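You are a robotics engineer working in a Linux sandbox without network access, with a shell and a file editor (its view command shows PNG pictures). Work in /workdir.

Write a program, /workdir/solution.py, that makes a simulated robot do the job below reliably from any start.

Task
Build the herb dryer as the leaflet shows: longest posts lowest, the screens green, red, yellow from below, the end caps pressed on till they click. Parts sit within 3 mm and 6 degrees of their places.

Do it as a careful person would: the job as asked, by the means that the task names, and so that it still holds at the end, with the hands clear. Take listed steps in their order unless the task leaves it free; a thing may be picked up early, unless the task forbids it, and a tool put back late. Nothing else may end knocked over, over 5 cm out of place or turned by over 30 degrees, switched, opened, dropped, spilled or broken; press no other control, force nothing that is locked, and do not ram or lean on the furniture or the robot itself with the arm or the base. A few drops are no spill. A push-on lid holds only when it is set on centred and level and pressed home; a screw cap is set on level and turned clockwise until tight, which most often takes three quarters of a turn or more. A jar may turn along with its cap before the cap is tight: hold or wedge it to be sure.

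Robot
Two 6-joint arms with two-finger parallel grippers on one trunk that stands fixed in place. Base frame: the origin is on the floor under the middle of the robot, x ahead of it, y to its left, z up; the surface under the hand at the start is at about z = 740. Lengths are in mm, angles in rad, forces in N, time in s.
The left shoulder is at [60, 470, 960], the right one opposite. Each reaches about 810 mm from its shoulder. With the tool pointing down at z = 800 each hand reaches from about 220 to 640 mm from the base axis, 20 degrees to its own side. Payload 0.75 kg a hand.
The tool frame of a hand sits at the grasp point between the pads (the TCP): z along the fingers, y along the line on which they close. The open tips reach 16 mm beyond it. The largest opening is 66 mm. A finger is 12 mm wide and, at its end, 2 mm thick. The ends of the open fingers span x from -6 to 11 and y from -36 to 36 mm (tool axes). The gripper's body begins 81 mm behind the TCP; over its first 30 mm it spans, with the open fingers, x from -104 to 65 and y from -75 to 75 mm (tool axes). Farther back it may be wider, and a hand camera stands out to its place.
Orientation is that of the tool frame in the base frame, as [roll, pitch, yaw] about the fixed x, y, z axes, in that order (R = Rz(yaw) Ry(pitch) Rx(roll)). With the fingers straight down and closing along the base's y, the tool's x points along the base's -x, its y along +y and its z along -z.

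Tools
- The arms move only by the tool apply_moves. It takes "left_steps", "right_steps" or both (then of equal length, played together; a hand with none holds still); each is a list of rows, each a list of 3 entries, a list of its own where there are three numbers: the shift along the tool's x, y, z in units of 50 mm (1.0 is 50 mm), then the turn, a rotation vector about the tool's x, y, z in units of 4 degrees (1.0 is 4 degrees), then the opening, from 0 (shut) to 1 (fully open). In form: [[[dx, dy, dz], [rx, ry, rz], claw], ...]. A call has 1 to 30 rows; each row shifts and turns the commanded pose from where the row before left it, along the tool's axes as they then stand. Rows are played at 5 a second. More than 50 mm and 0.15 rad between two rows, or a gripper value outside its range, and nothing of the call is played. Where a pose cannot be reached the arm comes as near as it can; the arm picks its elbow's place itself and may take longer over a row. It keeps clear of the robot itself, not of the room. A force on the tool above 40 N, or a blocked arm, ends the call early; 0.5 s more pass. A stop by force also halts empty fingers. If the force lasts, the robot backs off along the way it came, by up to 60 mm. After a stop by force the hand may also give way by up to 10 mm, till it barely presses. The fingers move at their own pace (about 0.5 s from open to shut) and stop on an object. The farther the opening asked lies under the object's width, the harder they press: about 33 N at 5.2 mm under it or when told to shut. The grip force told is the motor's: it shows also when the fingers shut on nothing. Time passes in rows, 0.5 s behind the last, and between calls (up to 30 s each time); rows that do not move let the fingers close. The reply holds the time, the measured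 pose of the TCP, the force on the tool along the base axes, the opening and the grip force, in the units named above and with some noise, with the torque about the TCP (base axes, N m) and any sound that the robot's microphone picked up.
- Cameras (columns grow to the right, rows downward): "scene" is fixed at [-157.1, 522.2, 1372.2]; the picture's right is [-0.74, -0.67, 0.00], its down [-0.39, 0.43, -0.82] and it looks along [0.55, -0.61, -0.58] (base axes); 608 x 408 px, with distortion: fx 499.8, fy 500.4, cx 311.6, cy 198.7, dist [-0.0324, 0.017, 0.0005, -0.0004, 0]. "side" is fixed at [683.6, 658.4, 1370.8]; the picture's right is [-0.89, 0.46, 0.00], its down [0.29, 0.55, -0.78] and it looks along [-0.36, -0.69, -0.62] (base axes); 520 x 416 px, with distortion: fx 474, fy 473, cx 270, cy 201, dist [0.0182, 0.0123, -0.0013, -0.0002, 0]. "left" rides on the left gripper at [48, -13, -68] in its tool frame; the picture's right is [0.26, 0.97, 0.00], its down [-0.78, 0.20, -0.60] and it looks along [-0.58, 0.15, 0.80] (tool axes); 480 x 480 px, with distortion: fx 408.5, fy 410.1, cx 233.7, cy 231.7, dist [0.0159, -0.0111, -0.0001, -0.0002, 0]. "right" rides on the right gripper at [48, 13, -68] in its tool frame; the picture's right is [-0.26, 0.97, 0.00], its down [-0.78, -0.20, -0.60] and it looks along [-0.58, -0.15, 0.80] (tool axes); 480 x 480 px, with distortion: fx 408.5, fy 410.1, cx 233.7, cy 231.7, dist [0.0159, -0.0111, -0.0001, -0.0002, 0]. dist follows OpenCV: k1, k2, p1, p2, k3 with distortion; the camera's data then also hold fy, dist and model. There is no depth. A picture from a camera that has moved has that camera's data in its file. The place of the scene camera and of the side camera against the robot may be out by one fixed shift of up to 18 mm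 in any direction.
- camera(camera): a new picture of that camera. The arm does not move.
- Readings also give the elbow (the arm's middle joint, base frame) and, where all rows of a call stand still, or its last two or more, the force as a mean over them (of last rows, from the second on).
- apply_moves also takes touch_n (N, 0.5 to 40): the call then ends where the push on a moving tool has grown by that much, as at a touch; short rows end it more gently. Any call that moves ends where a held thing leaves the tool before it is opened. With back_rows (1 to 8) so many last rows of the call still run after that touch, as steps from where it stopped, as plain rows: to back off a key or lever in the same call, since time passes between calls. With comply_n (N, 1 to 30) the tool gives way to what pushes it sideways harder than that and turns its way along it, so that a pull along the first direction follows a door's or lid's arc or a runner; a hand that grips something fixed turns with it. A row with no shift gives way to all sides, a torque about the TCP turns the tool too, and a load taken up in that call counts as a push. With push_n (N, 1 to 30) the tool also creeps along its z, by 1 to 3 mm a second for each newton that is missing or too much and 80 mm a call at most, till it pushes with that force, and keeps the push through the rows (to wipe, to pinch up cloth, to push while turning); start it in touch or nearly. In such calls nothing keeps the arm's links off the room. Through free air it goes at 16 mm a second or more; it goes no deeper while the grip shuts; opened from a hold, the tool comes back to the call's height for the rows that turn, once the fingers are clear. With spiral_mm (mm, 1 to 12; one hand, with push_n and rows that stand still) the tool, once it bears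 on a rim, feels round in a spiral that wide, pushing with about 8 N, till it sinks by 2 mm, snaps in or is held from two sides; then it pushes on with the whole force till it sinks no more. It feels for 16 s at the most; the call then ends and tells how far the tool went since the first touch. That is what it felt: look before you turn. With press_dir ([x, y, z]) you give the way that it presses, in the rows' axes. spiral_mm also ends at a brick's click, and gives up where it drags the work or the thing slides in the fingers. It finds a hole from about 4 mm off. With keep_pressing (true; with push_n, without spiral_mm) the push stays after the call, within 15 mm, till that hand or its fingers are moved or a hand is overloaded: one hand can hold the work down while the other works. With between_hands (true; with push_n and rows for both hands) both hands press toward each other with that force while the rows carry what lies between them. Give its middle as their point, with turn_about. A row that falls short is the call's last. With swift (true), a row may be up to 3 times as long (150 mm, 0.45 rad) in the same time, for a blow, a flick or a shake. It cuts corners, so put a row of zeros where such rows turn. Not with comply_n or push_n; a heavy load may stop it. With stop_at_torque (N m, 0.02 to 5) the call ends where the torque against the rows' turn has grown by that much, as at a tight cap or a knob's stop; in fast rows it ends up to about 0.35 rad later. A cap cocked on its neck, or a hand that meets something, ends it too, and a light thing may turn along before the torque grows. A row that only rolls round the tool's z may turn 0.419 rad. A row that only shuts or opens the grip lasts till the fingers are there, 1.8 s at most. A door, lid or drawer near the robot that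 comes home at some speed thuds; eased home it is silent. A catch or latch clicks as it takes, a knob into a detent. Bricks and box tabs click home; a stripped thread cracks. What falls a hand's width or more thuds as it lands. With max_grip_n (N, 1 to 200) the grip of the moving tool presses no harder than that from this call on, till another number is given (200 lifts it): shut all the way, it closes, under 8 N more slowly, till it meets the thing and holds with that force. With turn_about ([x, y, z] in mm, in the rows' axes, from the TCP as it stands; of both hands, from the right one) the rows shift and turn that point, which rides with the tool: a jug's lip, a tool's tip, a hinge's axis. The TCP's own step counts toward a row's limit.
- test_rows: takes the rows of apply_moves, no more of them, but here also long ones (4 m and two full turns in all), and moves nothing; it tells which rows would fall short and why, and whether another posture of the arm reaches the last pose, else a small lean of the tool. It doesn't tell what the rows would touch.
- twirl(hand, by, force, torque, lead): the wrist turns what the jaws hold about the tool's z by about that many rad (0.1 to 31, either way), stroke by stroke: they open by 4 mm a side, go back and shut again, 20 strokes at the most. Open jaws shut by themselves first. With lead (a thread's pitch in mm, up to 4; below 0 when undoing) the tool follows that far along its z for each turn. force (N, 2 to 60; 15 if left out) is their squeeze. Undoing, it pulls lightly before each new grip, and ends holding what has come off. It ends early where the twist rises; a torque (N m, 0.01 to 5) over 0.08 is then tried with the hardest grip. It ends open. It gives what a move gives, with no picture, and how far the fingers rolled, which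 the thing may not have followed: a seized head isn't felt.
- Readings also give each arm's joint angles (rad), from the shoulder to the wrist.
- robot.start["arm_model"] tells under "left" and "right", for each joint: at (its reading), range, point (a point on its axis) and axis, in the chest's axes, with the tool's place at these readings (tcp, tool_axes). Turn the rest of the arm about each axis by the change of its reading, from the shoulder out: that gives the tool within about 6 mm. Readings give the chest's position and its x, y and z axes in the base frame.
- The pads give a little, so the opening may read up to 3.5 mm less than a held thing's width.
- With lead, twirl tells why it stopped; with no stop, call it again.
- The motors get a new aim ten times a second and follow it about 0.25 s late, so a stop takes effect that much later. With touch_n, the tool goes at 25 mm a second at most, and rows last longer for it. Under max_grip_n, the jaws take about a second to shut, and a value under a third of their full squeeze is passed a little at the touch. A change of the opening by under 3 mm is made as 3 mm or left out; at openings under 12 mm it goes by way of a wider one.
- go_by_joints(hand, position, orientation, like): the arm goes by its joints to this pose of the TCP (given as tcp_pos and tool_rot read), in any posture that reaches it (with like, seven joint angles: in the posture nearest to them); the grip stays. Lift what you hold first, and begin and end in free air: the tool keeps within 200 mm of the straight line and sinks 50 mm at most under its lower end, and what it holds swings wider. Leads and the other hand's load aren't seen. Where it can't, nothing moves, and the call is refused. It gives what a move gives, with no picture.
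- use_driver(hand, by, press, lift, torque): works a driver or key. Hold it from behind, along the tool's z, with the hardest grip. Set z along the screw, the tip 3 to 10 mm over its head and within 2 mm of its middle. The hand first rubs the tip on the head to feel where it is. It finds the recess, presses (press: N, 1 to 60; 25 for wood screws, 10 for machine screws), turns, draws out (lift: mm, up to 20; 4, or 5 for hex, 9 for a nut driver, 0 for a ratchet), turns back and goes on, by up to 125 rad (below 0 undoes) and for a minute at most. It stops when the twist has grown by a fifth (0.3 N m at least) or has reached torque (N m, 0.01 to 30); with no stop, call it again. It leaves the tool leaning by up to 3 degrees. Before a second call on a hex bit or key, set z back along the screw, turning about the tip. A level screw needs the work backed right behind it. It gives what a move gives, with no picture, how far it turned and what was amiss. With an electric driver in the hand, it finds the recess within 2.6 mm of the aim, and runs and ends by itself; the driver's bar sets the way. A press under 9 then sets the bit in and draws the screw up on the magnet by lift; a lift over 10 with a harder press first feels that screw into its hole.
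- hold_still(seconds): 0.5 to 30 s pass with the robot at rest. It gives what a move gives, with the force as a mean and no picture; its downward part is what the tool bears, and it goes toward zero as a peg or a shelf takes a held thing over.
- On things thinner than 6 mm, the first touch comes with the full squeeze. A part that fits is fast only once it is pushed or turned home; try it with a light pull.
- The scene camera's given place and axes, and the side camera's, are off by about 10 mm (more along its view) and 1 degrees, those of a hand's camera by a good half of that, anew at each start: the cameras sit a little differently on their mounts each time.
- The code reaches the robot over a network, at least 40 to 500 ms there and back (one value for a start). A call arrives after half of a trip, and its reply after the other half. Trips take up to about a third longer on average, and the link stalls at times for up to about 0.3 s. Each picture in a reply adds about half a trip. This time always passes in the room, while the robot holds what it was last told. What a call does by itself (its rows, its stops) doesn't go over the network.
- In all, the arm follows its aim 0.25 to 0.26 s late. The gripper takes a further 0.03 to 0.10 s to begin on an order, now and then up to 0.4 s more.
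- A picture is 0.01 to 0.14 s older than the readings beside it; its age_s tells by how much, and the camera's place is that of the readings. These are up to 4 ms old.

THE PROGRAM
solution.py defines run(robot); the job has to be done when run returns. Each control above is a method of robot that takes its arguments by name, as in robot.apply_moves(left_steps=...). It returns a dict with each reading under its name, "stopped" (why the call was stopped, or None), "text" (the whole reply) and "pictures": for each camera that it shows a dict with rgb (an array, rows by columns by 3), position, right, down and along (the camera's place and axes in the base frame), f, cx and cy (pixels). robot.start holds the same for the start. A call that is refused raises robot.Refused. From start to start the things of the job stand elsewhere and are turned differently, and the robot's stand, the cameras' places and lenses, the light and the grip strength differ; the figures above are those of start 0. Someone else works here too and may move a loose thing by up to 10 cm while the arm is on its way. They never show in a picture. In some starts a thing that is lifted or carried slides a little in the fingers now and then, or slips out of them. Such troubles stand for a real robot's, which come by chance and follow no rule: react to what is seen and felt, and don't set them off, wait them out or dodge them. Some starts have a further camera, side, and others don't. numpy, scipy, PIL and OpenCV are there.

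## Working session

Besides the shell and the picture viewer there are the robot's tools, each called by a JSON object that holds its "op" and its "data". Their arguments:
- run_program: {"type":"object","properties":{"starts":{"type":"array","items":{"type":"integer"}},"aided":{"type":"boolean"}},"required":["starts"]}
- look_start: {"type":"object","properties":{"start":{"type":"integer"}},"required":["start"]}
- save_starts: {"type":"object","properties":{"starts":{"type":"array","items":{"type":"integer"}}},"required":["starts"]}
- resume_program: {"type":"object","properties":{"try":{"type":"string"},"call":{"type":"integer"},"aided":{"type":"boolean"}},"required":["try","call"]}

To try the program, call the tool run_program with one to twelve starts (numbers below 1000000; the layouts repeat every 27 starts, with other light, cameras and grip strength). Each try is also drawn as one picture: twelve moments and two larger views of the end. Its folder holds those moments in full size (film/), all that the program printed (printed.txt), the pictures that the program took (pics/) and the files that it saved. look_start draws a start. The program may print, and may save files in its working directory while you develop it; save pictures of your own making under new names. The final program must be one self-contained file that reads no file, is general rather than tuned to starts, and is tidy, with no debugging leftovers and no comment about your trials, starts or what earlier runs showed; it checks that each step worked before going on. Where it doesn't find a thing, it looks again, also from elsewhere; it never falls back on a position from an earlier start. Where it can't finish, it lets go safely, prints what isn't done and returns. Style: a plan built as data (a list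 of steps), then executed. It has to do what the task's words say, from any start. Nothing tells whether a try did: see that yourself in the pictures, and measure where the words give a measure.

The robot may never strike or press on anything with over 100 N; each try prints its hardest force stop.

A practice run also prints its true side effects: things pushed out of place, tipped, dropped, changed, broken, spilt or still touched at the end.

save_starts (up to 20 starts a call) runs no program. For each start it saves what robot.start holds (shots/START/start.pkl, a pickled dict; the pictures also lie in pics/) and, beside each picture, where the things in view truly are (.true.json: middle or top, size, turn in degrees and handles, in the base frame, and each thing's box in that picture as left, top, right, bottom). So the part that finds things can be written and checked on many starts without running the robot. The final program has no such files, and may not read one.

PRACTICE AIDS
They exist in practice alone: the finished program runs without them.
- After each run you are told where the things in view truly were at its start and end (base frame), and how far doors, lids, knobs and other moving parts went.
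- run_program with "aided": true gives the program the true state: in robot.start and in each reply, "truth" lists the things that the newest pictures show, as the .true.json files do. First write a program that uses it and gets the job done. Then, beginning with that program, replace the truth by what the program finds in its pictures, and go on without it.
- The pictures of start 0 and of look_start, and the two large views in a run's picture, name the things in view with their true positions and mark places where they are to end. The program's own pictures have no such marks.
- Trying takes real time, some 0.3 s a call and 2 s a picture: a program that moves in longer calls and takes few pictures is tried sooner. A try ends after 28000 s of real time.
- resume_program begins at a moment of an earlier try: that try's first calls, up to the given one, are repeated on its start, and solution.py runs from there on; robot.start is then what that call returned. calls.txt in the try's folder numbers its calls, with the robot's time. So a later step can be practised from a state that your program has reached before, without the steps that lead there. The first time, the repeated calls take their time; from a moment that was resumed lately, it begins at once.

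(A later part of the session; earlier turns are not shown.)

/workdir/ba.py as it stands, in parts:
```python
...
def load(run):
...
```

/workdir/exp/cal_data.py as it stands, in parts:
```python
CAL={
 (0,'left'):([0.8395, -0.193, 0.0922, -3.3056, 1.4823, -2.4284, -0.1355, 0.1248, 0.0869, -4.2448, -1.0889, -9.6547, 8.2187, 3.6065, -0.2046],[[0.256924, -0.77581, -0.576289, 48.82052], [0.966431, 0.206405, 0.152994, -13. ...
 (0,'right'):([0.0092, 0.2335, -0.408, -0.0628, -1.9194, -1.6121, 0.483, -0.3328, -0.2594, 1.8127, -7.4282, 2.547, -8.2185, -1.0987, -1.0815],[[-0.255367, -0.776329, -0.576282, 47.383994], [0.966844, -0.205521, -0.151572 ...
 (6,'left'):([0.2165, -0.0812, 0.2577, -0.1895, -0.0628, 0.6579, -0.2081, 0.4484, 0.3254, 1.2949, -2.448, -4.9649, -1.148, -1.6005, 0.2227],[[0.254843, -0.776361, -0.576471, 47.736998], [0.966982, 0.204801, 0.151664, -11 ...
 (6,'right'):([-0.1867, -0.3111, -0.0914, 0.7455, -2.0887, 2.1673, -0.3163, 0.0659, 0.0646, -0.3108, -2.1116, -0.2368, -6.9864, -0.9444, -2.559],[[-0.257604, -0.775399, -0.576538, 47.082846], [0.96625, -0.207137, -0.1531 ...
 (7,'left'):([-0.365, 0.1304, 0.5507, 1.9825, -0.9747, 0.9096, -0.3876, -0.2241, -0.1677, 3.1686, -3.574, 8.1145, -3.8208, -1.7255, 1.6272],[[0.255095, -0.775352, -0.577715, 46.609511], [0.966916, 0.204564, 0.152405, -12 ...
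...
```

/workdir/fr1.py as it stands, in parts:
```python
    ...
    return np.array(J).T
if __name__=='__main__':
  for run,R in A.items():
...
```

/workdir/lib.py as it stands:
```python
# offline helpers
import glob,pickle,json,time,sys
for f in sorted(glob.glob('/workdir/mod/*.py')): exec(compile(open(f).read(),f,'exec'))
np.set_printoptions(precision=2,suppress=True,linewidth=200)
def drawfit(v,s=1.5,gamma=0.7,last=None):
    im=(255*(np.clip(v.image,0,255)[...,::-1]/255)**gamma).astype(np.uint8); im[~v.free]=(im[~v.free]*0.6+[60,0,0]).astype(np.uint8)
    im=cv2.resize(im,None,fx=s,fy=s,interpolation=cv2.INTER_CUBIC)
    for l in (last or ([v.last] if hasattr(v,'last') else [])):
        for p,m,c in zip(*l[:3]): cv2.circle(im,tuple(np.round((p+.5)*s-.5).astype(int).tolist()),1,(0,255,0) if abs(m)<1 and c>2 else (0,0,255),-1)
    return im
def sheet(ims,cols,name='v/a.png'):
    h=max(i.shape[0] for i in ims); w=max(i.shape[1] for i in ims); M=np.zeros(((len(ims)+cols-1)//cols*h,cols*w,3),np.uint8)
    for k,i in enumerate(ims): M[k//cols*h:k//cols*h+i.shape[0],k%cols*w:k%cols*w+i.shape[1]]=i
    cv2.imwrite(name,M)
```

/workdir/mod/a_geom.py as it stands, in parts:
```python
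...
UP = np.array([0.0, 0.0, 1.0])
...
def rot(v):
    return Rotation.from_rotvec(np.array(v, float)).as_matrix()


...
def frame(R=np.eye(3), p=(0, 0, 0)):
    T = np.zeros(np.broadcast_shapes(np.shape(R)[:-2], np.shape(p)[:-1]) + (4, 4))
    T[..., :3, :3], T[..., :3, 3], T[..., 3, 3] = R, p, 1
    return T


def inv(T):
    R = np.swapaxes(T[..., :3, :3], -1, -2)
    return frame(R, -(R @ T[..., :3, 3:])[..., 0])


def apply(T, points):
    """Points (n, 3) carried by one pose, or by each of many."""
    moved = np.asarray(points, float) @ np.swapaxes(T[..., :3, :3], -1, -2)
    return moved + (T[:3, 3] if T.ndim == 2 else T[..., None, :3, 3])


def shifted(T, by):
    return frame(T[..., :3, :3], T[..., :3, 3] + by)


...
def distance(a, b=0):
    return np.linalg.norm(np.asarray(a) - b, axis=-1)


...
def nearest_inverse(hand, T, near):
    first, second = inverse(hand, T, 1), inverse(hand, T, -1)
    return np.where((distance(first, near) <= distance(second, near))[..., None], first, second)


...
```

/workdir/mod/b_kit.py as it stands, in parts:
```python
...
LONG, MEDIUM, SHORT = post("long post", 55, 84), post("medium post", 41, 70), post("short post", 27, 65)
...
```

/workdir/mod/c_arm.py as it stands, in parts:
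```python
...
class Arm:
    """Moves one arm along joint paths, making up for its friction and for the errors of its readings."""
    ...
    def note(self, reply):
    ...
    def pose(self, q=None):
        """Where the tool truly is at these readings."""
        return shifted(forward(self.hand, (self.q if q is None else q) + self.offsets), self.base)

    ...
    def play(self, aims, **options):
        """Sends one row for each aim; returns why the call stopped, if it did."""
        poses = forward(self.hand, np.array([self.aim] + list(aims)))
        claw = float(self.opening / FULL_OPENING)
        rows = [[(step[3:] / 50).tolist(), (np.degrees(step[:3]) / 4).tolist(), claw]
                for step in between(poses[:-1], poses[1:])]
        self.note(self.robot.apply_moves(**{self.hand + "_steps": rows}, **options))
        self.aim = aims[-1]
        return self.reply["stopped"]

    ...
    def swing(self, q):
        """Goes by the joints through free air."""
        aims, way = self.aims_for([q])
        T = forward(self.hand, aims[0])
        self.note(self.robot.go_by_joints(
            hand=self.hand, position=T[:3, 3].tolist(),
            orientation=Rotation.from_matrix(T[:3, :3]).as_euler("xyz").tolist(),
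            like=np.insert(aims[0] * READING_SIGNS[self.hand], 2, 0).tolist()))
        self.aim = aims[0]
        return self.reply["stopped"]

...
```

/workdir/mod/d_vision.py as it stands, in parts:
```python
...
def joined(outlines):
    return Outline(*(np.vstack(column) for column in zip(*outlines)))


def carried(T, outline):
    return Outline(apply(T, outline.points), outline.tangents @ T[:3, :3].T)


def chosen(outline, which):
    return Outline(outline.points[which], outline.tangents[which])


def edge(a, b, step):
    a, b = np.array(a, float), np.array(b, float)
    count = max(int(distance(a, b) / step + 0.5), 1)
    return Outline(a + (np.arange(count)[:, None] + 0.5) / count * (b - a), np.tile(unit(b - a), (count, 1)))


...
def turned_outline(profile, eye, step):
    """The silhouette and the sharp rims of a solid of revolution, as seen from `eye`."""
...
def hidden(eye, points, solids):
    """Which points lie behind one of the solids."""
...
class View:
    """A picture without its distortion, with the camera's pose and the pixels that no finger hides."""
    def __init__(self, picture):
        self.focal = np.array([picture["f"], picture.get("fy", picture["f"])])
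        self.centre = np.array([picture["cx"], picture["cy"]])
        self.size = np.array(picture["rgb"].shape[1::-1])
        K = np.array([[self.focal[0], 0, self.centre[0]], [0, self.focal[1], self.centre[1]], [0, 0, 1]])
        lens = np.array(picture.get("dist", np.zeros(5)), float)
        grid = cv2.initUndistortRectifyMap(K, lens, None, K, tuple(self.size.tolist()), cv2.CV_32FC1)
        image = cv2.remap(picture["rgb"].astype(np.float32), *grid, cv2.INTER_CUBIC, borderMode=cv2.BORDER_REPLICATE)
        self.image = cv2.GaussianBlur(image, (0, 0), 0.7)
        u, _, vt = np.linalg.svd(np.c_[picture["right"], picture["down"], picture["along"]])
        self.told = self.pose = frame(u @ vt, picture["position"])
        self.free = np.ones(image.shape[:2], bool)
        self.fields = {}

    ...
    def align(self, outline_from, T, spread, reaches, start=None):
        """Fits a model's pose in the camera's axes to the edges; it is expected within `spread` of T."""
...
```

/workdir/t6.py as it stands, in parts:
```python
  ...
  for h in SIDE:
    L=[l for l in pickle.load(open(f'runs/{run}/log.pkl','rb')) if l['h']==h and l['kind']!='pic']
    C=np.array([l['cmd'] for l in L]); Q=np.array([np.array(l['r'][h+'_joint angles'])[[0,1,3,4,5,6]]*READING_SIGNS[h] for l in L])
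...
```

View /workdir/v/a.png

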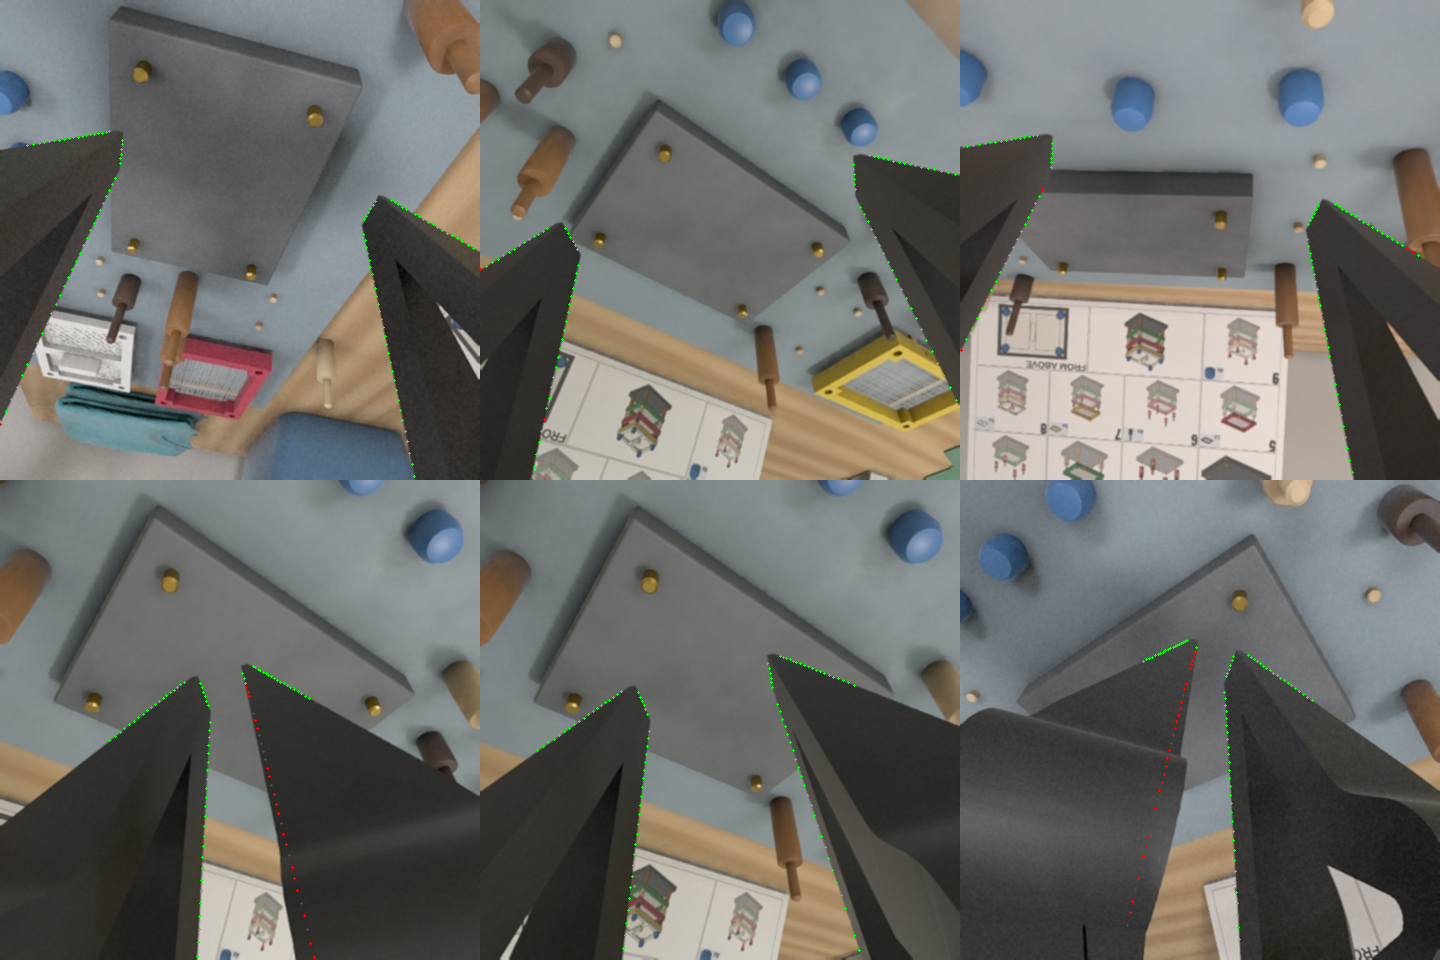

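```bash
cd /workdir; cat >> mod/d_vision.py <<'E'


def finger_outline(width):
    """The fingers' straight edges, in the tool's axes."""
    parts = []
    for side in (1, -1):
        outer, back, near, far, root = np.array([(8.6, 1.9, 16.06), (13.45, 12.5, -8), (8.6, -0.14, 16.06),
                                                 (-1.25, -0.14, 16.06), (-21.6, 5.6, -40)]) * [1, side, 1]
        lines = joined([edge(outer, back, 1.2), edge(near, far, 1.2), edge(far, root, 1.8)])
        parts.append(carried(frame(p=(0, side * width / 2, 0)), lines))
    return joined(parts)


def mask_fingers(view, mount, width):
    """Marks the pixels that the fingers hide."""
    corners = np.array([(8.6, 1.9, 16), (8.6, -0.1, 16), (-1.3, -0.1, 16), (-1.3, 2, 16), (-33, 9, -70),
                        (13.5, 12.5, -8), (18, 3.5, -20), (17, 20, -22)])
    knuckle = np.array([(18, 3.5, -20), (17, 22, -20), (27, 4, -27), (27, 24, -27), (32, 5.5, -42), (32, 30, -42),
                        (24, 7, -58), (-33, 9, -70), (-33, 40, -70)])
    mask = np.zeros(view.free.shape, np.uint8)
    for side, part in product((1, -1), (corners, knuckle)):
        pixels = view.pixels(apply(inv(mount), (part + [0, width / 2, 0]) * [1, side, 1]))
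        cv2.fillConvexPoly(mask, cv2.convexHull(np.round(pixels).astype(np.int32)), 1)
    view.free = cv2.dilate(mask, np.ones((9, 9))) == 0
E
cat > inh.py <<'E'
from lib import *
exec(open('exp/cal_data.py').read())
DM={(0,'left'):([-0.01,0.22,-0.14],[-1.45,1.2,-0.35]),(6,'left'):([-0.02,0.18,-0.1],[0.04,-1.67,-0.66]),(7,'left'):([0.04,0.23,-0.24],[1.01,-1.15,-1.01]),(23,'left'):([-0.19,0.4,-0.19],[-0.56,0.29,-1.08])}
OFF={0:(0,0),6:(100,50),7:(0,-50),23:(50,-100)}
class R: pass
ims=[]
for st in (0,6,7,23):
    L=pickle.load(open(f'runs/007_start{st}/log.pkl','rb')); h='left'; r=R(); r.start=L[0][2]; a=Arm(r,h)
    x=np.array(CAL[st,h][0]); a.offsets,a.base=np.radians(x[:6]),x[12:15]; M=np.array(CAL[st,h][2]); dm=DM[st,h]; Mf=shifted(M@frame(rot(np.radians(dm[0]))),dm[1])
    stud=np.r_[np.array(OFF[st])+[506,30],771]; k=0; held=None
    for n,kw,r in L:
        if h+'_tcp_pos' in r: a.note(r)
        if n!='camera': continue
        k+=1; v=View(r['pictures'][h]); mask_fingers(v,Mf,a.width); v.pose=a.pose()@M
        tr=min((t for t in r['truth'] if t['name']=='long post'),key=lambda t:distance(t['centre'],a.pose()[:3,3]))
        T0=frame(p=np.array(tr['centre'])-42*UP); out=lambda e:(lambda o:chosen(o,~hidden(e,o.points,LONG.solids)))(turned_outline(LONG.profile,e,1.2))
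        piv=frame(p=42*UP)
        f=v.align(lambda e:carried(inv(piv),out(e+42*UP)),inv(v.pose)@T0@piv,[.1,.1,.001,2,2,2],(16,12,8,6,4,3,2,2,2)); W=v.pose@f.pose@inv(piv); l=[v.last]
        cov=np.linalg.inv(f.information+np.diag([1,1,1e6,0,0,0])); H=inv(a.pose())@W
        print(st,k,'share %.2f'%f.share,'centre',apply(W,42*UP),tr['centre'],'axis',np.degrees(W[:2,2]),tr['tilt'],'foot-stud',W[:3,3]-stud,'sd',np.sqrt(np.diag(cov))[3:],'in tool',apply(H,44*UP),np.degrees(H[1,2]))
        if k>2:
            pr=np.array([(0,0),(3.8,0),(3.8,7.5),(2.3,9),(0,9.)]); f2=v.align(lambda e:turned_outline(pr,e,.8),inv(v.pose)@frame(p=stud),[1e-4]*3+[2,2,.01],(6,4,3,2,2)); l.append(v.last); print('     stud at',(v.pose@f2.pose)[:3,3]-stud,f2.share)
        if st in(0,6): ims.append(drawfit(v,1,last=l))
sheet(ims,4)
E
OMP_NUM_THREADS=1 python inh.py
```

```text
0 1 share 0.75 centre [541.49  86.48 792.35] [540.0, 88.0, 794.0] axis [ 1.67 -1.13] 0 foot-stud [ 34.26  57.31 -20.62] sd [0.2  0.11 0.26] in tool [16.76 -0.64 45.41] 0.2522632022073842
0 2 share 0.79 centre [539.06  86.76 908.45] [538.0, 88.0, 910.0] axis [-1.98  1.78] 4 foot-stud [34.51 55.46 95.49] sd [0.15 0.07 0.15] in tool [ 2.62 -1.08  6.96] 0.14480703669506773
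0 3 share 0.72 centre [506.21  27.23 835.1 ] [506.0, 28.0, 835.0] axis [-2.84  2.96] 5 foot-stud [ 2.3  -4.94 22.21] sd [0.13 0.09 0.14] in tool [ 3.16 -1.31  5.9 ] -0.04193228944586154
     stud at [ 0.41 -0.63  0.  ] 0.75041981273203
0 4 share 0.79 centre [509.09  23.49 823.25] [508.0, 25.0, 824.0] axis [ 0.62 -0.88] 1 foot-stud [ 2.63 -5.87 10.26] sd [0.14 0.1  0.12] in tool [ 2.1  -1.23  6.09] 0.2509118369313381
     stud at [-0.13 -0.43  0.  ] 0.7425987430395431
6 1 share 0.85 centre [639.96 138.06 793.14] [640.0, 138.0, 794.0] axis [ 2.43 -0.98] 0 foot-stud [ 32.19  58.78 -19.81] sd [0.23 0.09 0.18] in tool [24.33  1.57 40.18] 0.12358241471242525
6 2 share 0.89 centre [640.32 138.36 905.78] [640.0, 138.0, 907.0] axis [-0.39  0.24] 2 foot-stud [34.6  58.18 92.79] sd [0.13 0.05 0.08] in tool [3.92 1.59 6.65] 0.22979583795221054
6 3 share 0.93 centre [607.05  80.1  836.21] [607.0, 80.0, 836.0] axis [-1.16  1.02] 2 foot-stud [ 1.9  -0.65 23.22] sd [0.14 0.09 0.1 ] in tool [4.13 1.51 6.21] 0.16134787151235738
     stud at [ 0.52 -0.65 -0.  ] 0.7006527209940486
6 4 share 0.86 centre [611.4   78.81 823.62] [611.0, 79.0, 824.0] axis [ 0.92 -0.62] 0 foot-stud [ 4.73 -0.74 10.63] sd [0.15 0.09 0.09] in tool [3.65 1.57 6.49] 0.5095478466835486
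     stud at [-0.48  0.05 -0.  ] 0.6222018015423959
7 1 share 0.75 centre [539.51  39.27 793.31] [540.0, 38.0, 794.0] axis [ 2.48 -1.77] 0 foot-stud [ 31.69  60.57 -19.63] sd [0.15 0.1  0.14] in tool [24.64  0.76 39.48] 0.3623635982201093
7 2 share 0.78 centre [539.77  41.91 907.12] [539.0, 41.0, 908.0] axis [-1.22  1.97] 3 foot-stud [34.67 60.47 94.16] sd [0.12 0.07 0.09] in tool [4.53 1.13 5.75] 0.8133082413677964
7 3 share 0.81 centre [507.17 -19.16 833.09] [507.0, -19.0, 833.0] axis [-1.51  3.16] 4 foot-stud [ 2.28 -1.48 20.17] sd [0.08 0.06 0.06] in tool [4.6  1.1  5.65] 0.802522744531857
     stud at [-0.99  1.34 -0.  ] 0.0
7 4 share 0.94 centre [513.12 -23.97 823.46] [514.0, -24.0, 824.0] axis [ 2.66 -2.79] 3 foot-stud [ 5.17 -1.93 10.55] sd [0.11 0.1  0.06] in tool [3.92 0.95 5.31] 0.19164255420269216
     stud at [ 0. -0. -0.] 0.0
23 1 share 0.86 centre [591.08 -12.66 794.76] [590.0, -12.0, 794.0] axis [0.02 0.08] 0 foot-stud [ 35.06  57.29 -18.24] sd [0.22 0.14 0.12] in tool [32.26 -0.58 31.5 ] 0.291669460475255
23 2 share 0.92 centre [588.99 -13.61 908.38] [588.0, -13.0, 908.0] axis [-1.6   1.85] 3 foot-stud [34.16 55.03 95.42] sd [0.16 0.11 0.04] in tool [ 2.7  -0.95  6.15] 0.1693992861524733
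23 3 share 0.94 centre [558.62 -70.68 835.07] [558.0, -70.0, 834.0] axis [-2.12  1.97] 3 foot-stud [ 4.17 -2.13 22.13] sd [0.14 0.13 0.04] in tool [ 2.56 -0.92  6.31] 0.11113056964077779
     stud at [-0. -0. -0.] 0.0
```

View /workdir/v/a.png

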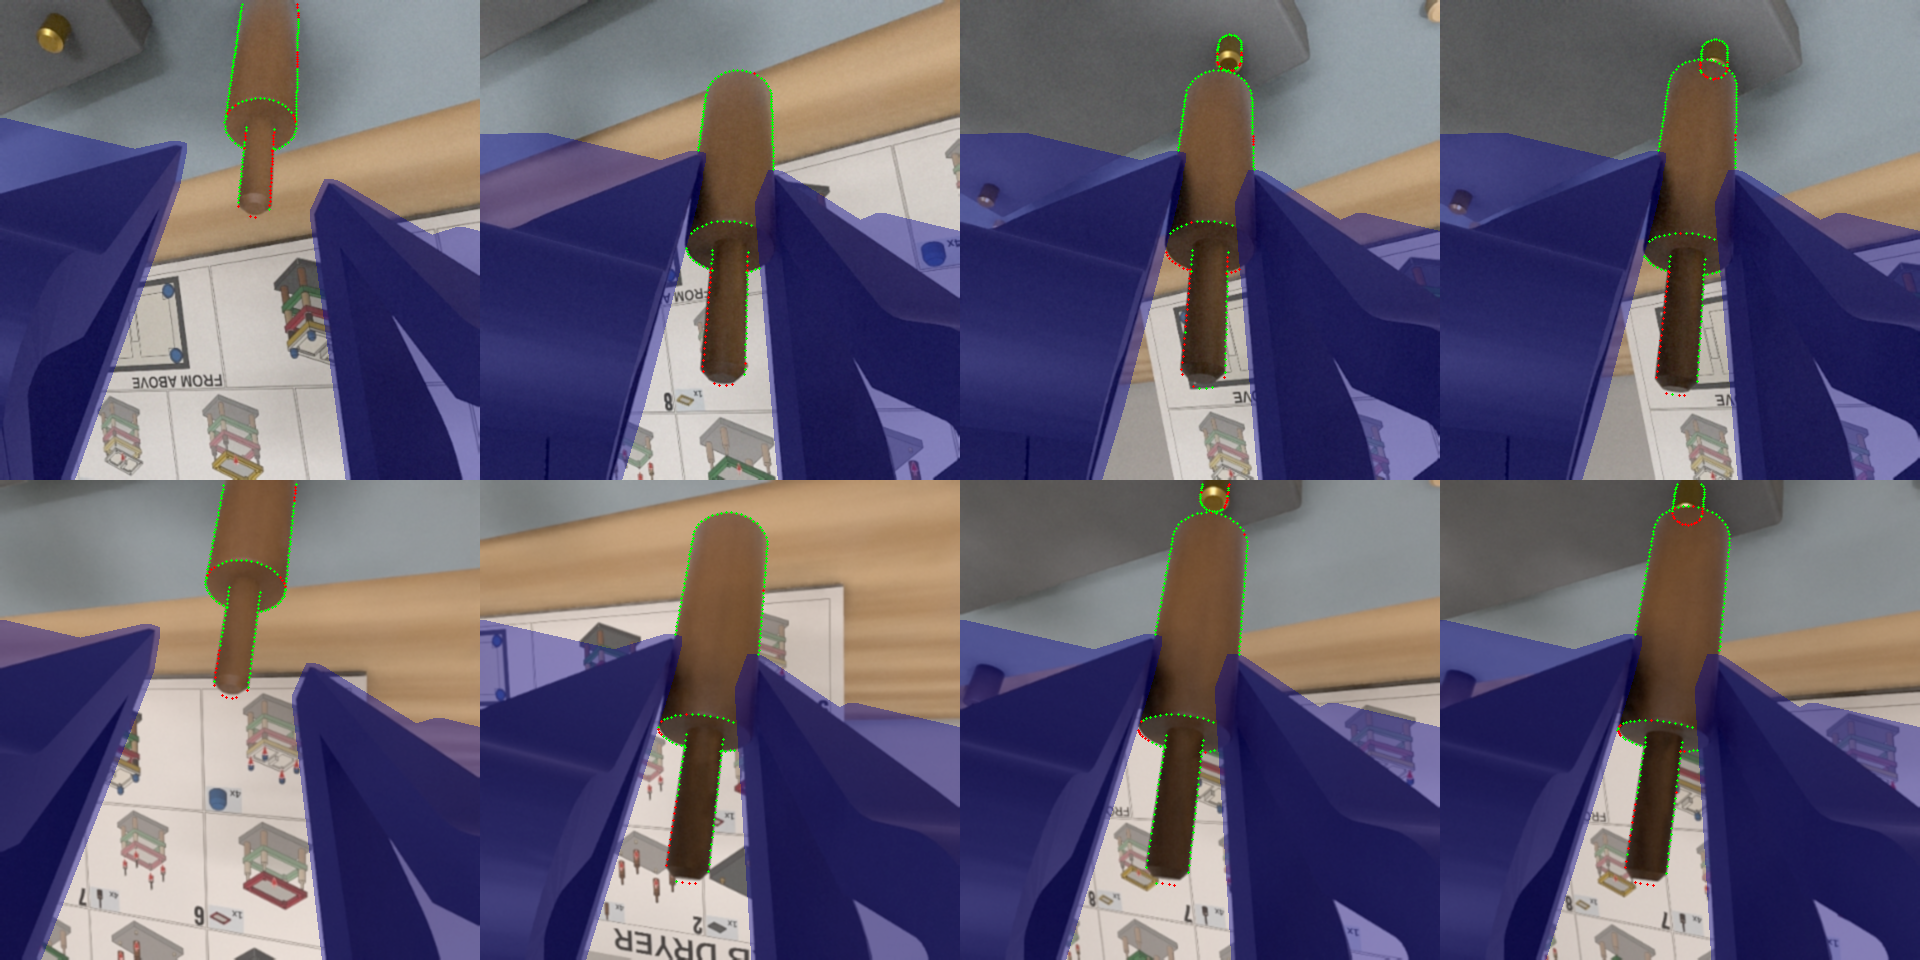

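```bash
cd /workdir; cat > jl.py <<'E'
from lib import *
np.set_printoptions(precision=0,suppress=True,linewidth=200)
class R: pass
def replay(run,h):
    L=pickle.load(open(f'runs/{run}/log.pkl','rb')); r=R(); r.start=L[0][2]; a=Arm(r,h); T=None; out=[]
    for n,k,r in L:
        if n=='go_by_joints' and k['hand']==h:
            T=frame(Rotation.from_euler('xyz',k['orientation']).as_matrix(),k['position'])
        elif n=='apply_moves' and h+'_steps' in k and T is not None:
            for s in k[h+'_steps']: T=T@frame(rot(np.radians(s[1])*4),np.array(s[0])*50)
        if T is None or h+'_tcp_pos' not in r: continue
        a.note(r); out.append((n,len(k.get(h+'_steps',[])),r['time'],nearest_inverse(h,T,a.q),a.q,a.force,a.reading[:3,3],T[:3,3],np.array(r[h+'_torque'])))
    return out
if __name__=='__main__':
  for run in sys.argv[2:]:
    o=replay(run,sys.argv[1]); print(run)
    for p,c in zip(o[1:],o[2:]):
        print(c[0][:5],c[1],'%.1f'%(c[2]-p[2]),'daim',(c[3]-p[3])*1e3,'dq',(c[4]-p[4])*1e3,'lag',(c[4]-c[3])*1e3,'dp',np.round(c[6]-p[6],1).tolist())
E
python jl.py left 007_start6 007_start7 | cut -c1-170
```

```text
007_start6
apply 1 1.7 daim [0. 0. 0. 0. 0. 0.] dq [ 1. -1.  1. -0. -0.  0.] lag [-4. 24.  1.  2. -3. -6.] dp [-0.3, 0.2, -0.1]
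go_by 0 2.2 daim [ -340.  1171. -1222.    -3.  -484.  -125.] dq [ -335.  1152. -1204.    -4.  -474.  -114.] lag [ 2.  5. 19.  2.  6.  5.] dp [310.7, -282.4, -114.1]
apply 5 1.5 daim [  -0.   71.  197.    0. -254.   -0.] dq [  -1.   70.  185.   -5. -262.    0.] lag [ 1.  3.  8. -4. -1.  5.] dp [0.7, -1.7, -93.9]
apply 2 1.1 daim [  4.  39.  10.   3. -43.   0.] dq [  3.  42.   6.   4. -35.  -0.] lag [-0.  6.  3. -2.  7.  5.] dp [0.4, 2.5, -26.9]
apply 1 0.8 daim [ -4.  19.   6.   0. -27.  -0.] dq [ -0.  21.  -0.   5. -21.  -7.] lag [ 3.  8. -3.  3. 13. -2.] dp [0.7, 0.2, -11.9]
apply 1 0.8 daim [ -1. -40.   5.  -4.  -6.   8.] dq [ -1.   1.   8.  -5. -12.   7.] lag [ 4. 48. -0.  3.  6. -3.] dp [-0.6, -0.8, -2.5]
apply 1 0.7 daim [ -1.  -2. -15.   0.  15.  -0.] dq [-3. -1. -6.  0. 16. -0.] lag [ 1. 49.  9.  3.  8. -3.] dp [-1.9, -1.3, 1.5]
apply 2 1.4 daim [0. 0. 0. 0. 0. 0.] dq [-1.  0. -2.  5. -6. -3.] lag [ 0. 50.  7.  8.  2. -6.] dp [1.3, -0.8, 1.2]
apply 6 1.8 daim [   4. -123. -168.    3.  285.   -0.] dq [   1. -109. -172.   -1.  290.    3.] lag [-3. 64.  3.  4.  7. -3.] dp [-0.2, 0.7, 112.0]
go_by 0 1.0 daim [-91.  65. -39. -48.  22.  98.] dq [-86.   7. -27. -48.  13.  97.] lag [ 2.  5. 15.  4. -2. -4.] dp [-33.5, -56.8, 5.2]
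apply 3 1.1 daim [   0.   36.  137.   -6. -169.   11.] dq [  -1.   37.  122.   -8. -164.    9.] lag [ 1.  6. -0.  3.  4. -7.] dp [0.5, -1.3, -57.2]
apply 1 0.8 daim [  4.  21.  22.  -0. -39.   6.] dq [ -0.  19.  24.  -4. -43.   8.] lag [-3.  4.  2. -2.  0. -5.] dp [-0.4, -0.2, -17.9]
apply 1 0.9 daim [  0.  14.   8.  -0. -19.   0.] dq [ 0. 21. -1.  6. -8.  1.] lag [-4. 11. -7.  5. 11. -4.] dp [-0.3, 1.4, -13.1]
apply 1 0.8 daim [  0. -54.   5.  -3.  -7.  -0.] dq [  0.  -5.  12.  -6. -11.   3.] lag [-4. 61. -0.  1.  8. -0.] dp [-0.7, -0.2, -0.3]
apply 1 0.7 daim [  0.  -1. -10.  -0.  -0.  -7.] dq [ 0. -6. -0. -0.  0. -4.] lag [-4. 56. 10.  1.  8.  3.] dp [0.6, -0.3, 3.8]
apply 1 0.9 daim [ -0.  58.  -0.   0. -10.  -0.] dq [  1.   0.  11.  -0. -30.  -1.] lag [ -3.  -2.  20.   1. -12.   2.] dp [2.5, -0.8, -1.4]
apply 1 0.8 daim [-5.  6.  4.  0. -7. 10.] dq [ 1.  2. -1. -2. -1.  7.] lag [ 3. -5. 15. -1. -6. -1.] dp [0.1, 0.0, -1.1]
apply 1 0.8 daim [ 0.  6.  3.  3. -8. -7.] dq [-0.  2. -3.  1. -2. -0.] lag [ 3. -8.  9. -3.  1.  5.] dp [0.7, -0.4, -0.1]
apply 1 0.7 daim [ -0.   6.  12.   0. -10.  -0.] dq [-0.  2. -0.  1. -8. -1.] lag [  3. -12.  -3.  -3.   2.   4.] dp [0.9, -0.7, -0.4]
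apply 2 2.2 daim [0. 0. 0. 0. 0. 0.] dq [ 0. -0.  1. -0. -8.  0.] lag [  3. -12.  -2.  -3.  -6.   4.] dp [1.0, -0.5, 0.6]
007_start7
apply 1 2.2 daim [0. 0. 0. 0. 0. 0.] dq [ 0. -1.  1.  0.  1.  0.] lag [-1. 22.  2.  0. -3. -1.] dp [-0.4, 0.2, -0.1]
go_by 0 2.5 daim [ -547.  1050. -1001.   -15.  -575.  -181.] dq [-544. 1031. -983.  -14. -567. -177.] lag [ 2.  4. 19.  2.  5.  3.] dp [212.6, -380.9, -113.2]
apply 5 2.0 daim [   0.   98.  154.    9. -239.   -8.] dq [  -1.  101.  132.   11. -231.  -12.] lag [ 1.  6. -3.  3. 13. -2.] dp [2.2, -0.5, -94.0]
apply 2 2.4 daim [  4.  39.  15.  -2. -53.  -0.] dq [  1.  44.   8.  -4. -49.   0.] lag [ -2.  11. -11.   2.  17.  -2.] dp [0.6, -0.4, -26.5]
apply 1 1.2 daim [  0.  18.   9.  -0. -28.   0.] dq [ -0.  17.  11.   1. -29.  -0.] lag [-3. 10. -9.  3. 15. -2.] dp [-0.3, 0.4, -12.1]
apply 2 1.7 daim [0. 0. 0. 0. 0. 0.] dq [  1.   1.   4.  -3. -12.   3.] lag [-2. 11. -5. -0.  3.  0.] dp [0.6, -0.5, -0.9]
apply 7 2.4 daim [   0. -182. -156.   -6.  301.   12.] dq [   2. -143. -130.   -3.  294.   10.] lag [ 0. 50. 20.  3. -4. -2.] dp [-2.4, 3.0, 114.2]
go_by 0 2.3 daim [ -87.  125. -168.  -61.   64.  113.] dq [ -85.   81. -172.  -60.   70.  113.] lag [ 2.  7. 16.  3.  2. -2.] dp [-32.2, -60.7, 8.5]
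apply 4 1.9 daim [  -0.   48.  139.   -5. -178.    8.] dq [  -1.   54.  110.   -5. -166.    9.] lag [  1.  13. -13.   4.  14.  -1.] dp [1.3, -1.5, -62.7]
apply 1 1.2 daim [  4.  21.  22.  -2. -40.   0.] dq [ -1.  17.  33.  -0. -47.   1.] lag [-4.  9. -2.  6.  8. -1.] dp [-1.1, 1.3, -19.6]
apply 1 2.1 daim [  1.  16. -22.  -3. -17.  -0.] dq [  2.  13.   1.  -7. -22.  -2.] lag [-3.  6. 21.  2.  3. -3.] dp [1.9, -1.0, -6.6]
apply 1 1.3 daim [ 0.  3. -2.  3. 13.  4.] dq [ 1.  5. -8.  7. 10.  3.] lag [-2.  8. 16.  5. -1. -3.] dp [1.0, 1.5, -1.6]
apply 1 1.5 daim [ -5. -42.  25.  -1.  -9.   0.] dq [-5. -0.  3. -3.  0.  1.] lag [-2. 50. -7.  4.  8. -2.] dp [-3.4, -2.1, -1.0]
apply 1 1.2 daim [ 5. -1.  1. -0. -2. -0.] dq [ 0. -2.  5. -2. -6.  2.] lag [-6. 49. -3.  1.  5.  0.] dp [-0.1, 0.0, -0.1]
apply 1 1.4 daim [  2.  42. -23.   0.   9.  -0.] dq [ 6. -1. -6. -0.  2. -1.] lag [-3.  6. 14.  1. -2. -0.] dp [3.7, 1.6, 2.8]
apply 1 1.2 daim [ -5.   8.  25.  -0. -18.   0.] dq [ -2.   8.  -2.   3. -14.  -3.] lag [  0.   5. -12.   4.   2.  -3.] dp [0.8, -1.7, -3.1]
apply 1 1.2 daim [ 0.  6.  2. -2. -8.  2.] dq [-0.  0.  2. -0. -9.  1.] lag [  0.  -0. -12.   6.   1.  -5.] dp [0.6, -0.7, -0.2]
apply 1 1.3 daim [ 0.  6.  2. -0. -8.  1.] dq [-1.  1.  2. -0. -8.  0.] lag [ -0.  -5. -13.   6.   1.  -6.] dp [0.4, -0.8, -0.3]
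apply 1 1.2 daim [ 0.  6.  2. -0. -8.  1.] dq [  0.   2.  -1.  -1. -10.  -0.] lag [ -0.  -9. -15.   6.  -1.  -7.] dp [1.2, -1.1, -0.2]
apply 2 2.5 daim [0. 0. 0. 0. 0. 0.] dq [-0. 21.  9. -2. -1.  5.] lag [-0. 12. -7.  4. -2. -1.] dp [-3.6, 3.4, -17.5]
```

```bash
cd /workdir; cat > t5.py <<'E'
from lib import *
np.set_printoptions(precision=0,suppress=True,linewidth=200)
class R: pass
for run in ('006_start0','006_start7'):
    L=[l for l in pickle.load(open(f'runs/{run}/log.pkl','rb')) if l['h']=='right' and l['kind']!='pic']
    r=R(); r.start=L[0]['r']; a=Arm(r,'right')
    for b in (88,):
        B=L[b:b+88]; q0=B[0]['cmd']; Q=[]
        for l in B: a.note(l['r']); Q.append(a.q)
        E=(np.array(Q)-np.array([l['cmd'] for l in B]))*1e3
        print(run,q0)
        for j in range(6): print(j,' '.join(('|' if (k-4)%14==0 else '')+'%d'%round(e) for k,e in enumerate(E[:,j])))
E
python t5.py
```

```text
006_start0 [ 1.  0.  2. -0.  1.  0.]
0 6 5 5 5 |1 -2 -4 -4 -1 2 4 2 1 1 3 5 4 -5 |-5 -5 -4 -4 -4 -5 -5 0 0 0 -1 -1 -1 -1 |-1 -1 -1 -1 -1 -1 -1 -1 -1 -1 -1 -1 -1 -1 |2 2 2 2 2 2 2 2 2 1 0 0 1 0 |0 1 0 0 0 0 0 0 0 2 1 2 2 2 |2 1 1 1 1 1 1 1 1 2 2 2 1 -1
1 34 32 31 30 |30 30 29 28 28 28 28 28 27 27 26 26 26 26 |18 9 3 3 2 11 19 27 35 39 37 36 35 10 |10 10 9 10 10 10 10 11 11 12 10 11 12 11 |10 11 11 11 10 10 10 11 11 10 10 10 10 11 |11 11 10 11 10 10 10 10 10 10 11 11 10 10 |10 10 10 10 10 10 11 11 11 11 10 10 11 11
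2 -4 -1 -1 2 |1 1 2 2 2 2 2 2 2 2 2 3 3 3 |3 4 4 4 4 4 5 4 4 4 4 4 4 4 |-1 3 -1 1 -3 3 9 11 15 16 20 17 19 2 |3 3 3 3 4 5 5 5 5 7 7 7 7 8 |8 7 8 8 9 9 8 8 8 8 7 7 7 7 |9 9 9 9 10 9 9 9 10 10 10 10 10 10
3 -7 -6 -6 -6 |-4 -3 1 2 0 0 1 3 5 7 -3 -3 0 3 |7 7 7 7 6 5 6 -5 -1 2 6 0 4 5 |5 5 5 5 4 5 7 -1 -1 1 7 7 -1 -1 |-7 -5 -4 -7 -4 6 3 0 1 7 3 5 9 -10 |-9 4 5 5 5 5 -1 0 2 -7 -5 3 3 5 |3 3 4 3 2 2 -1 2 -3 -3 2 2 4 6
4 -4 -4 -3 -3 |3 4 5 5 5 5 5 5 4 5 3 2 1 1 |2 0 -2 0 -2 2 -1 1 2 3 0 0 2 2 |2 -3 0 -2 0 0 0 1 0 1 0 2 -1 -3 |-2 2 2 3 3 3 2 2 1 2 1 1 2 2 |-4 -4 -3 -3 -3 3 2 7 11 4 6 7 9 -6 |-4 -4 -4 -4 -4 -4 -5 -5 -5 -6 -5 -5 -5 -5
5 5 6 6 6 |5 5 -2 -2 5 5 0 -7 -7 -9 0 1 1 -5 |-10 -10 -10 -10 -9 -10 -10 3 3 -2 -6 -4 -4 -5 |-5 -5 -5 -5 -4 -7 -9 -4 -2 -3 -7 -7 -2 -2 |2 2 4 4 2 -2 -2 3 2 -5 0 -2 -3 3 |3 -5 -7 -10 -5 -5 1 1 1 9 10 -5 -2 -5 |-4 -4 -9 -6 -4 2 6 4 7 13 6 0 2 -14
006_start7 [ 1.  0.  2. -0.  1.  0.]
0 6 0 0 -1 |-3 -2 -5 -4 -4 0 3 2 1 0 0 1 3 -2 |-2 -1 0 0 0 0 0 1 0 1 2 0 -1 -2 |-2 -2 -1 -1 0 -1 -1 0 -1 -1 -1 -1 -1 0 |0 -1 0 0 -1 -2 -2 -2 -1 -1 -2 -2 -2 1 |3 -1 -1 -1 -1 -1 -1 -1 -2 -4 -4 -3 -3 -3 |-3 0 1 -1 -1 -1 -1 -2 -1 -1 1 0 -1 -1
1 35 32 30 29 |29 29 28 28 27 26 26 26 26 25 24 25 24 24 |15 8 2 2 -2 7 15 22 28 32 27 31 31 7 |7 7 7 7 7 8 8 7 8 8 8 8 8 8 |8 8 8 9 9 9 10 10 9 9 9 9 10 10 |9 10 10 10 9 9 9 9 9 11 11 11 10 10 |11 11 11 10 10 10 10 10 10 10 10 10 10 11
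2 -2 1 2 4 |5 4 4 4 4 4 4 3 4 4 5 4 4 3 |4 3 3 4 4 5 5 5 5 5 6 6 5 5 |-1 4 6 4 5 11 16 12 16 14 18 14 14 4 |4 4 5 5 5 5 4 4 6 7 7 7 7 7 |8 8 9 9 9 9 9 9 9 8 8 6 7 7 |7 7 6 7 7 7 7 7 7 7 7 7 7 6
3 -6 0 0 0 |0 0 3 4 3 2 2 3 4 5 6 -5 -3 -2 |-2 0 0 1 -1 -1 -1 0 2 -6 -3 0 2 -3 |-4 -3 -2 -2 -3 -4 -4 -3 -3 -3 -3 -3 -3 -3 |3 -1 0 -5 -4 2 -2 4 5 6 11 7 2 -10 |-10 5 4 4 5 5 5 5 7 9 -2 0 0 0 |-3 -8 -8 1 1 1 6 7 -2 -2 -9 0 2 0
4 -9 -5 -6 -4 |-4 -4 3 4 4 3 3 3 3 3 3 1 7 7 |5 5 3 1 1 5 7 6 5 4 5 5 6 5 |2 -1 -2 -2 -4 3 3 3 0 0 0 2 2 -4 |-3 -2 2 -1 3 2 2 1 1 -1 -2 1 1 1 |-6 -7 -8 -12 -11 -4 2 0 6 8 13 6 6 -6 |2 3 4 4 4 4 4 4 4 5 5 5 6 6
5 9 -3 -3 -3 |-2 3 -7 -5 1 0 0 -5 -6 -7 -10 3 0 0 |-2 -2 -1 -1 1 1 2 2 0 7 6 2 -2 0 |2 2 3 4 5 5 5 5 5 5 5 5 5 5 |-3 -5 -2 -2 -2 -5 2 3 1 -2 -5 -9 -2 5 |9 -7 -6 -6 -7 -7 -7 -7 -10 -13 -7 -7 -7 -7 |-3 8 3 -3 -9 -3 -9 -5 3 9 14 2 2 -7
```

```bash
cd /workdir; python - <<'E'
import cv2,numpy as np,glob
def crop(f,x,y,r=45,s=6):
    im=cv2.imread(f); im=cv2.copyMakeBorder(im,r,r,r,r,0)[y:y+2*r,x:x+2*r]; im=(255*(im/255.)**0.6).astype(np.uint8); return cv2.resize(im,None,fx=s,fy=s,interpolation=cv2.INTER_CUBIC)
cv2.imwrite('v/a.png',np.hstack([crop('runs/007_start0/pics/018_left.png',268,60),crop('runs/007_start0/pics/007_left.png',255,195),crop('runs/007_start6/pics/019_left.png',220,380)]))
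E
```

```text
(no output)
```

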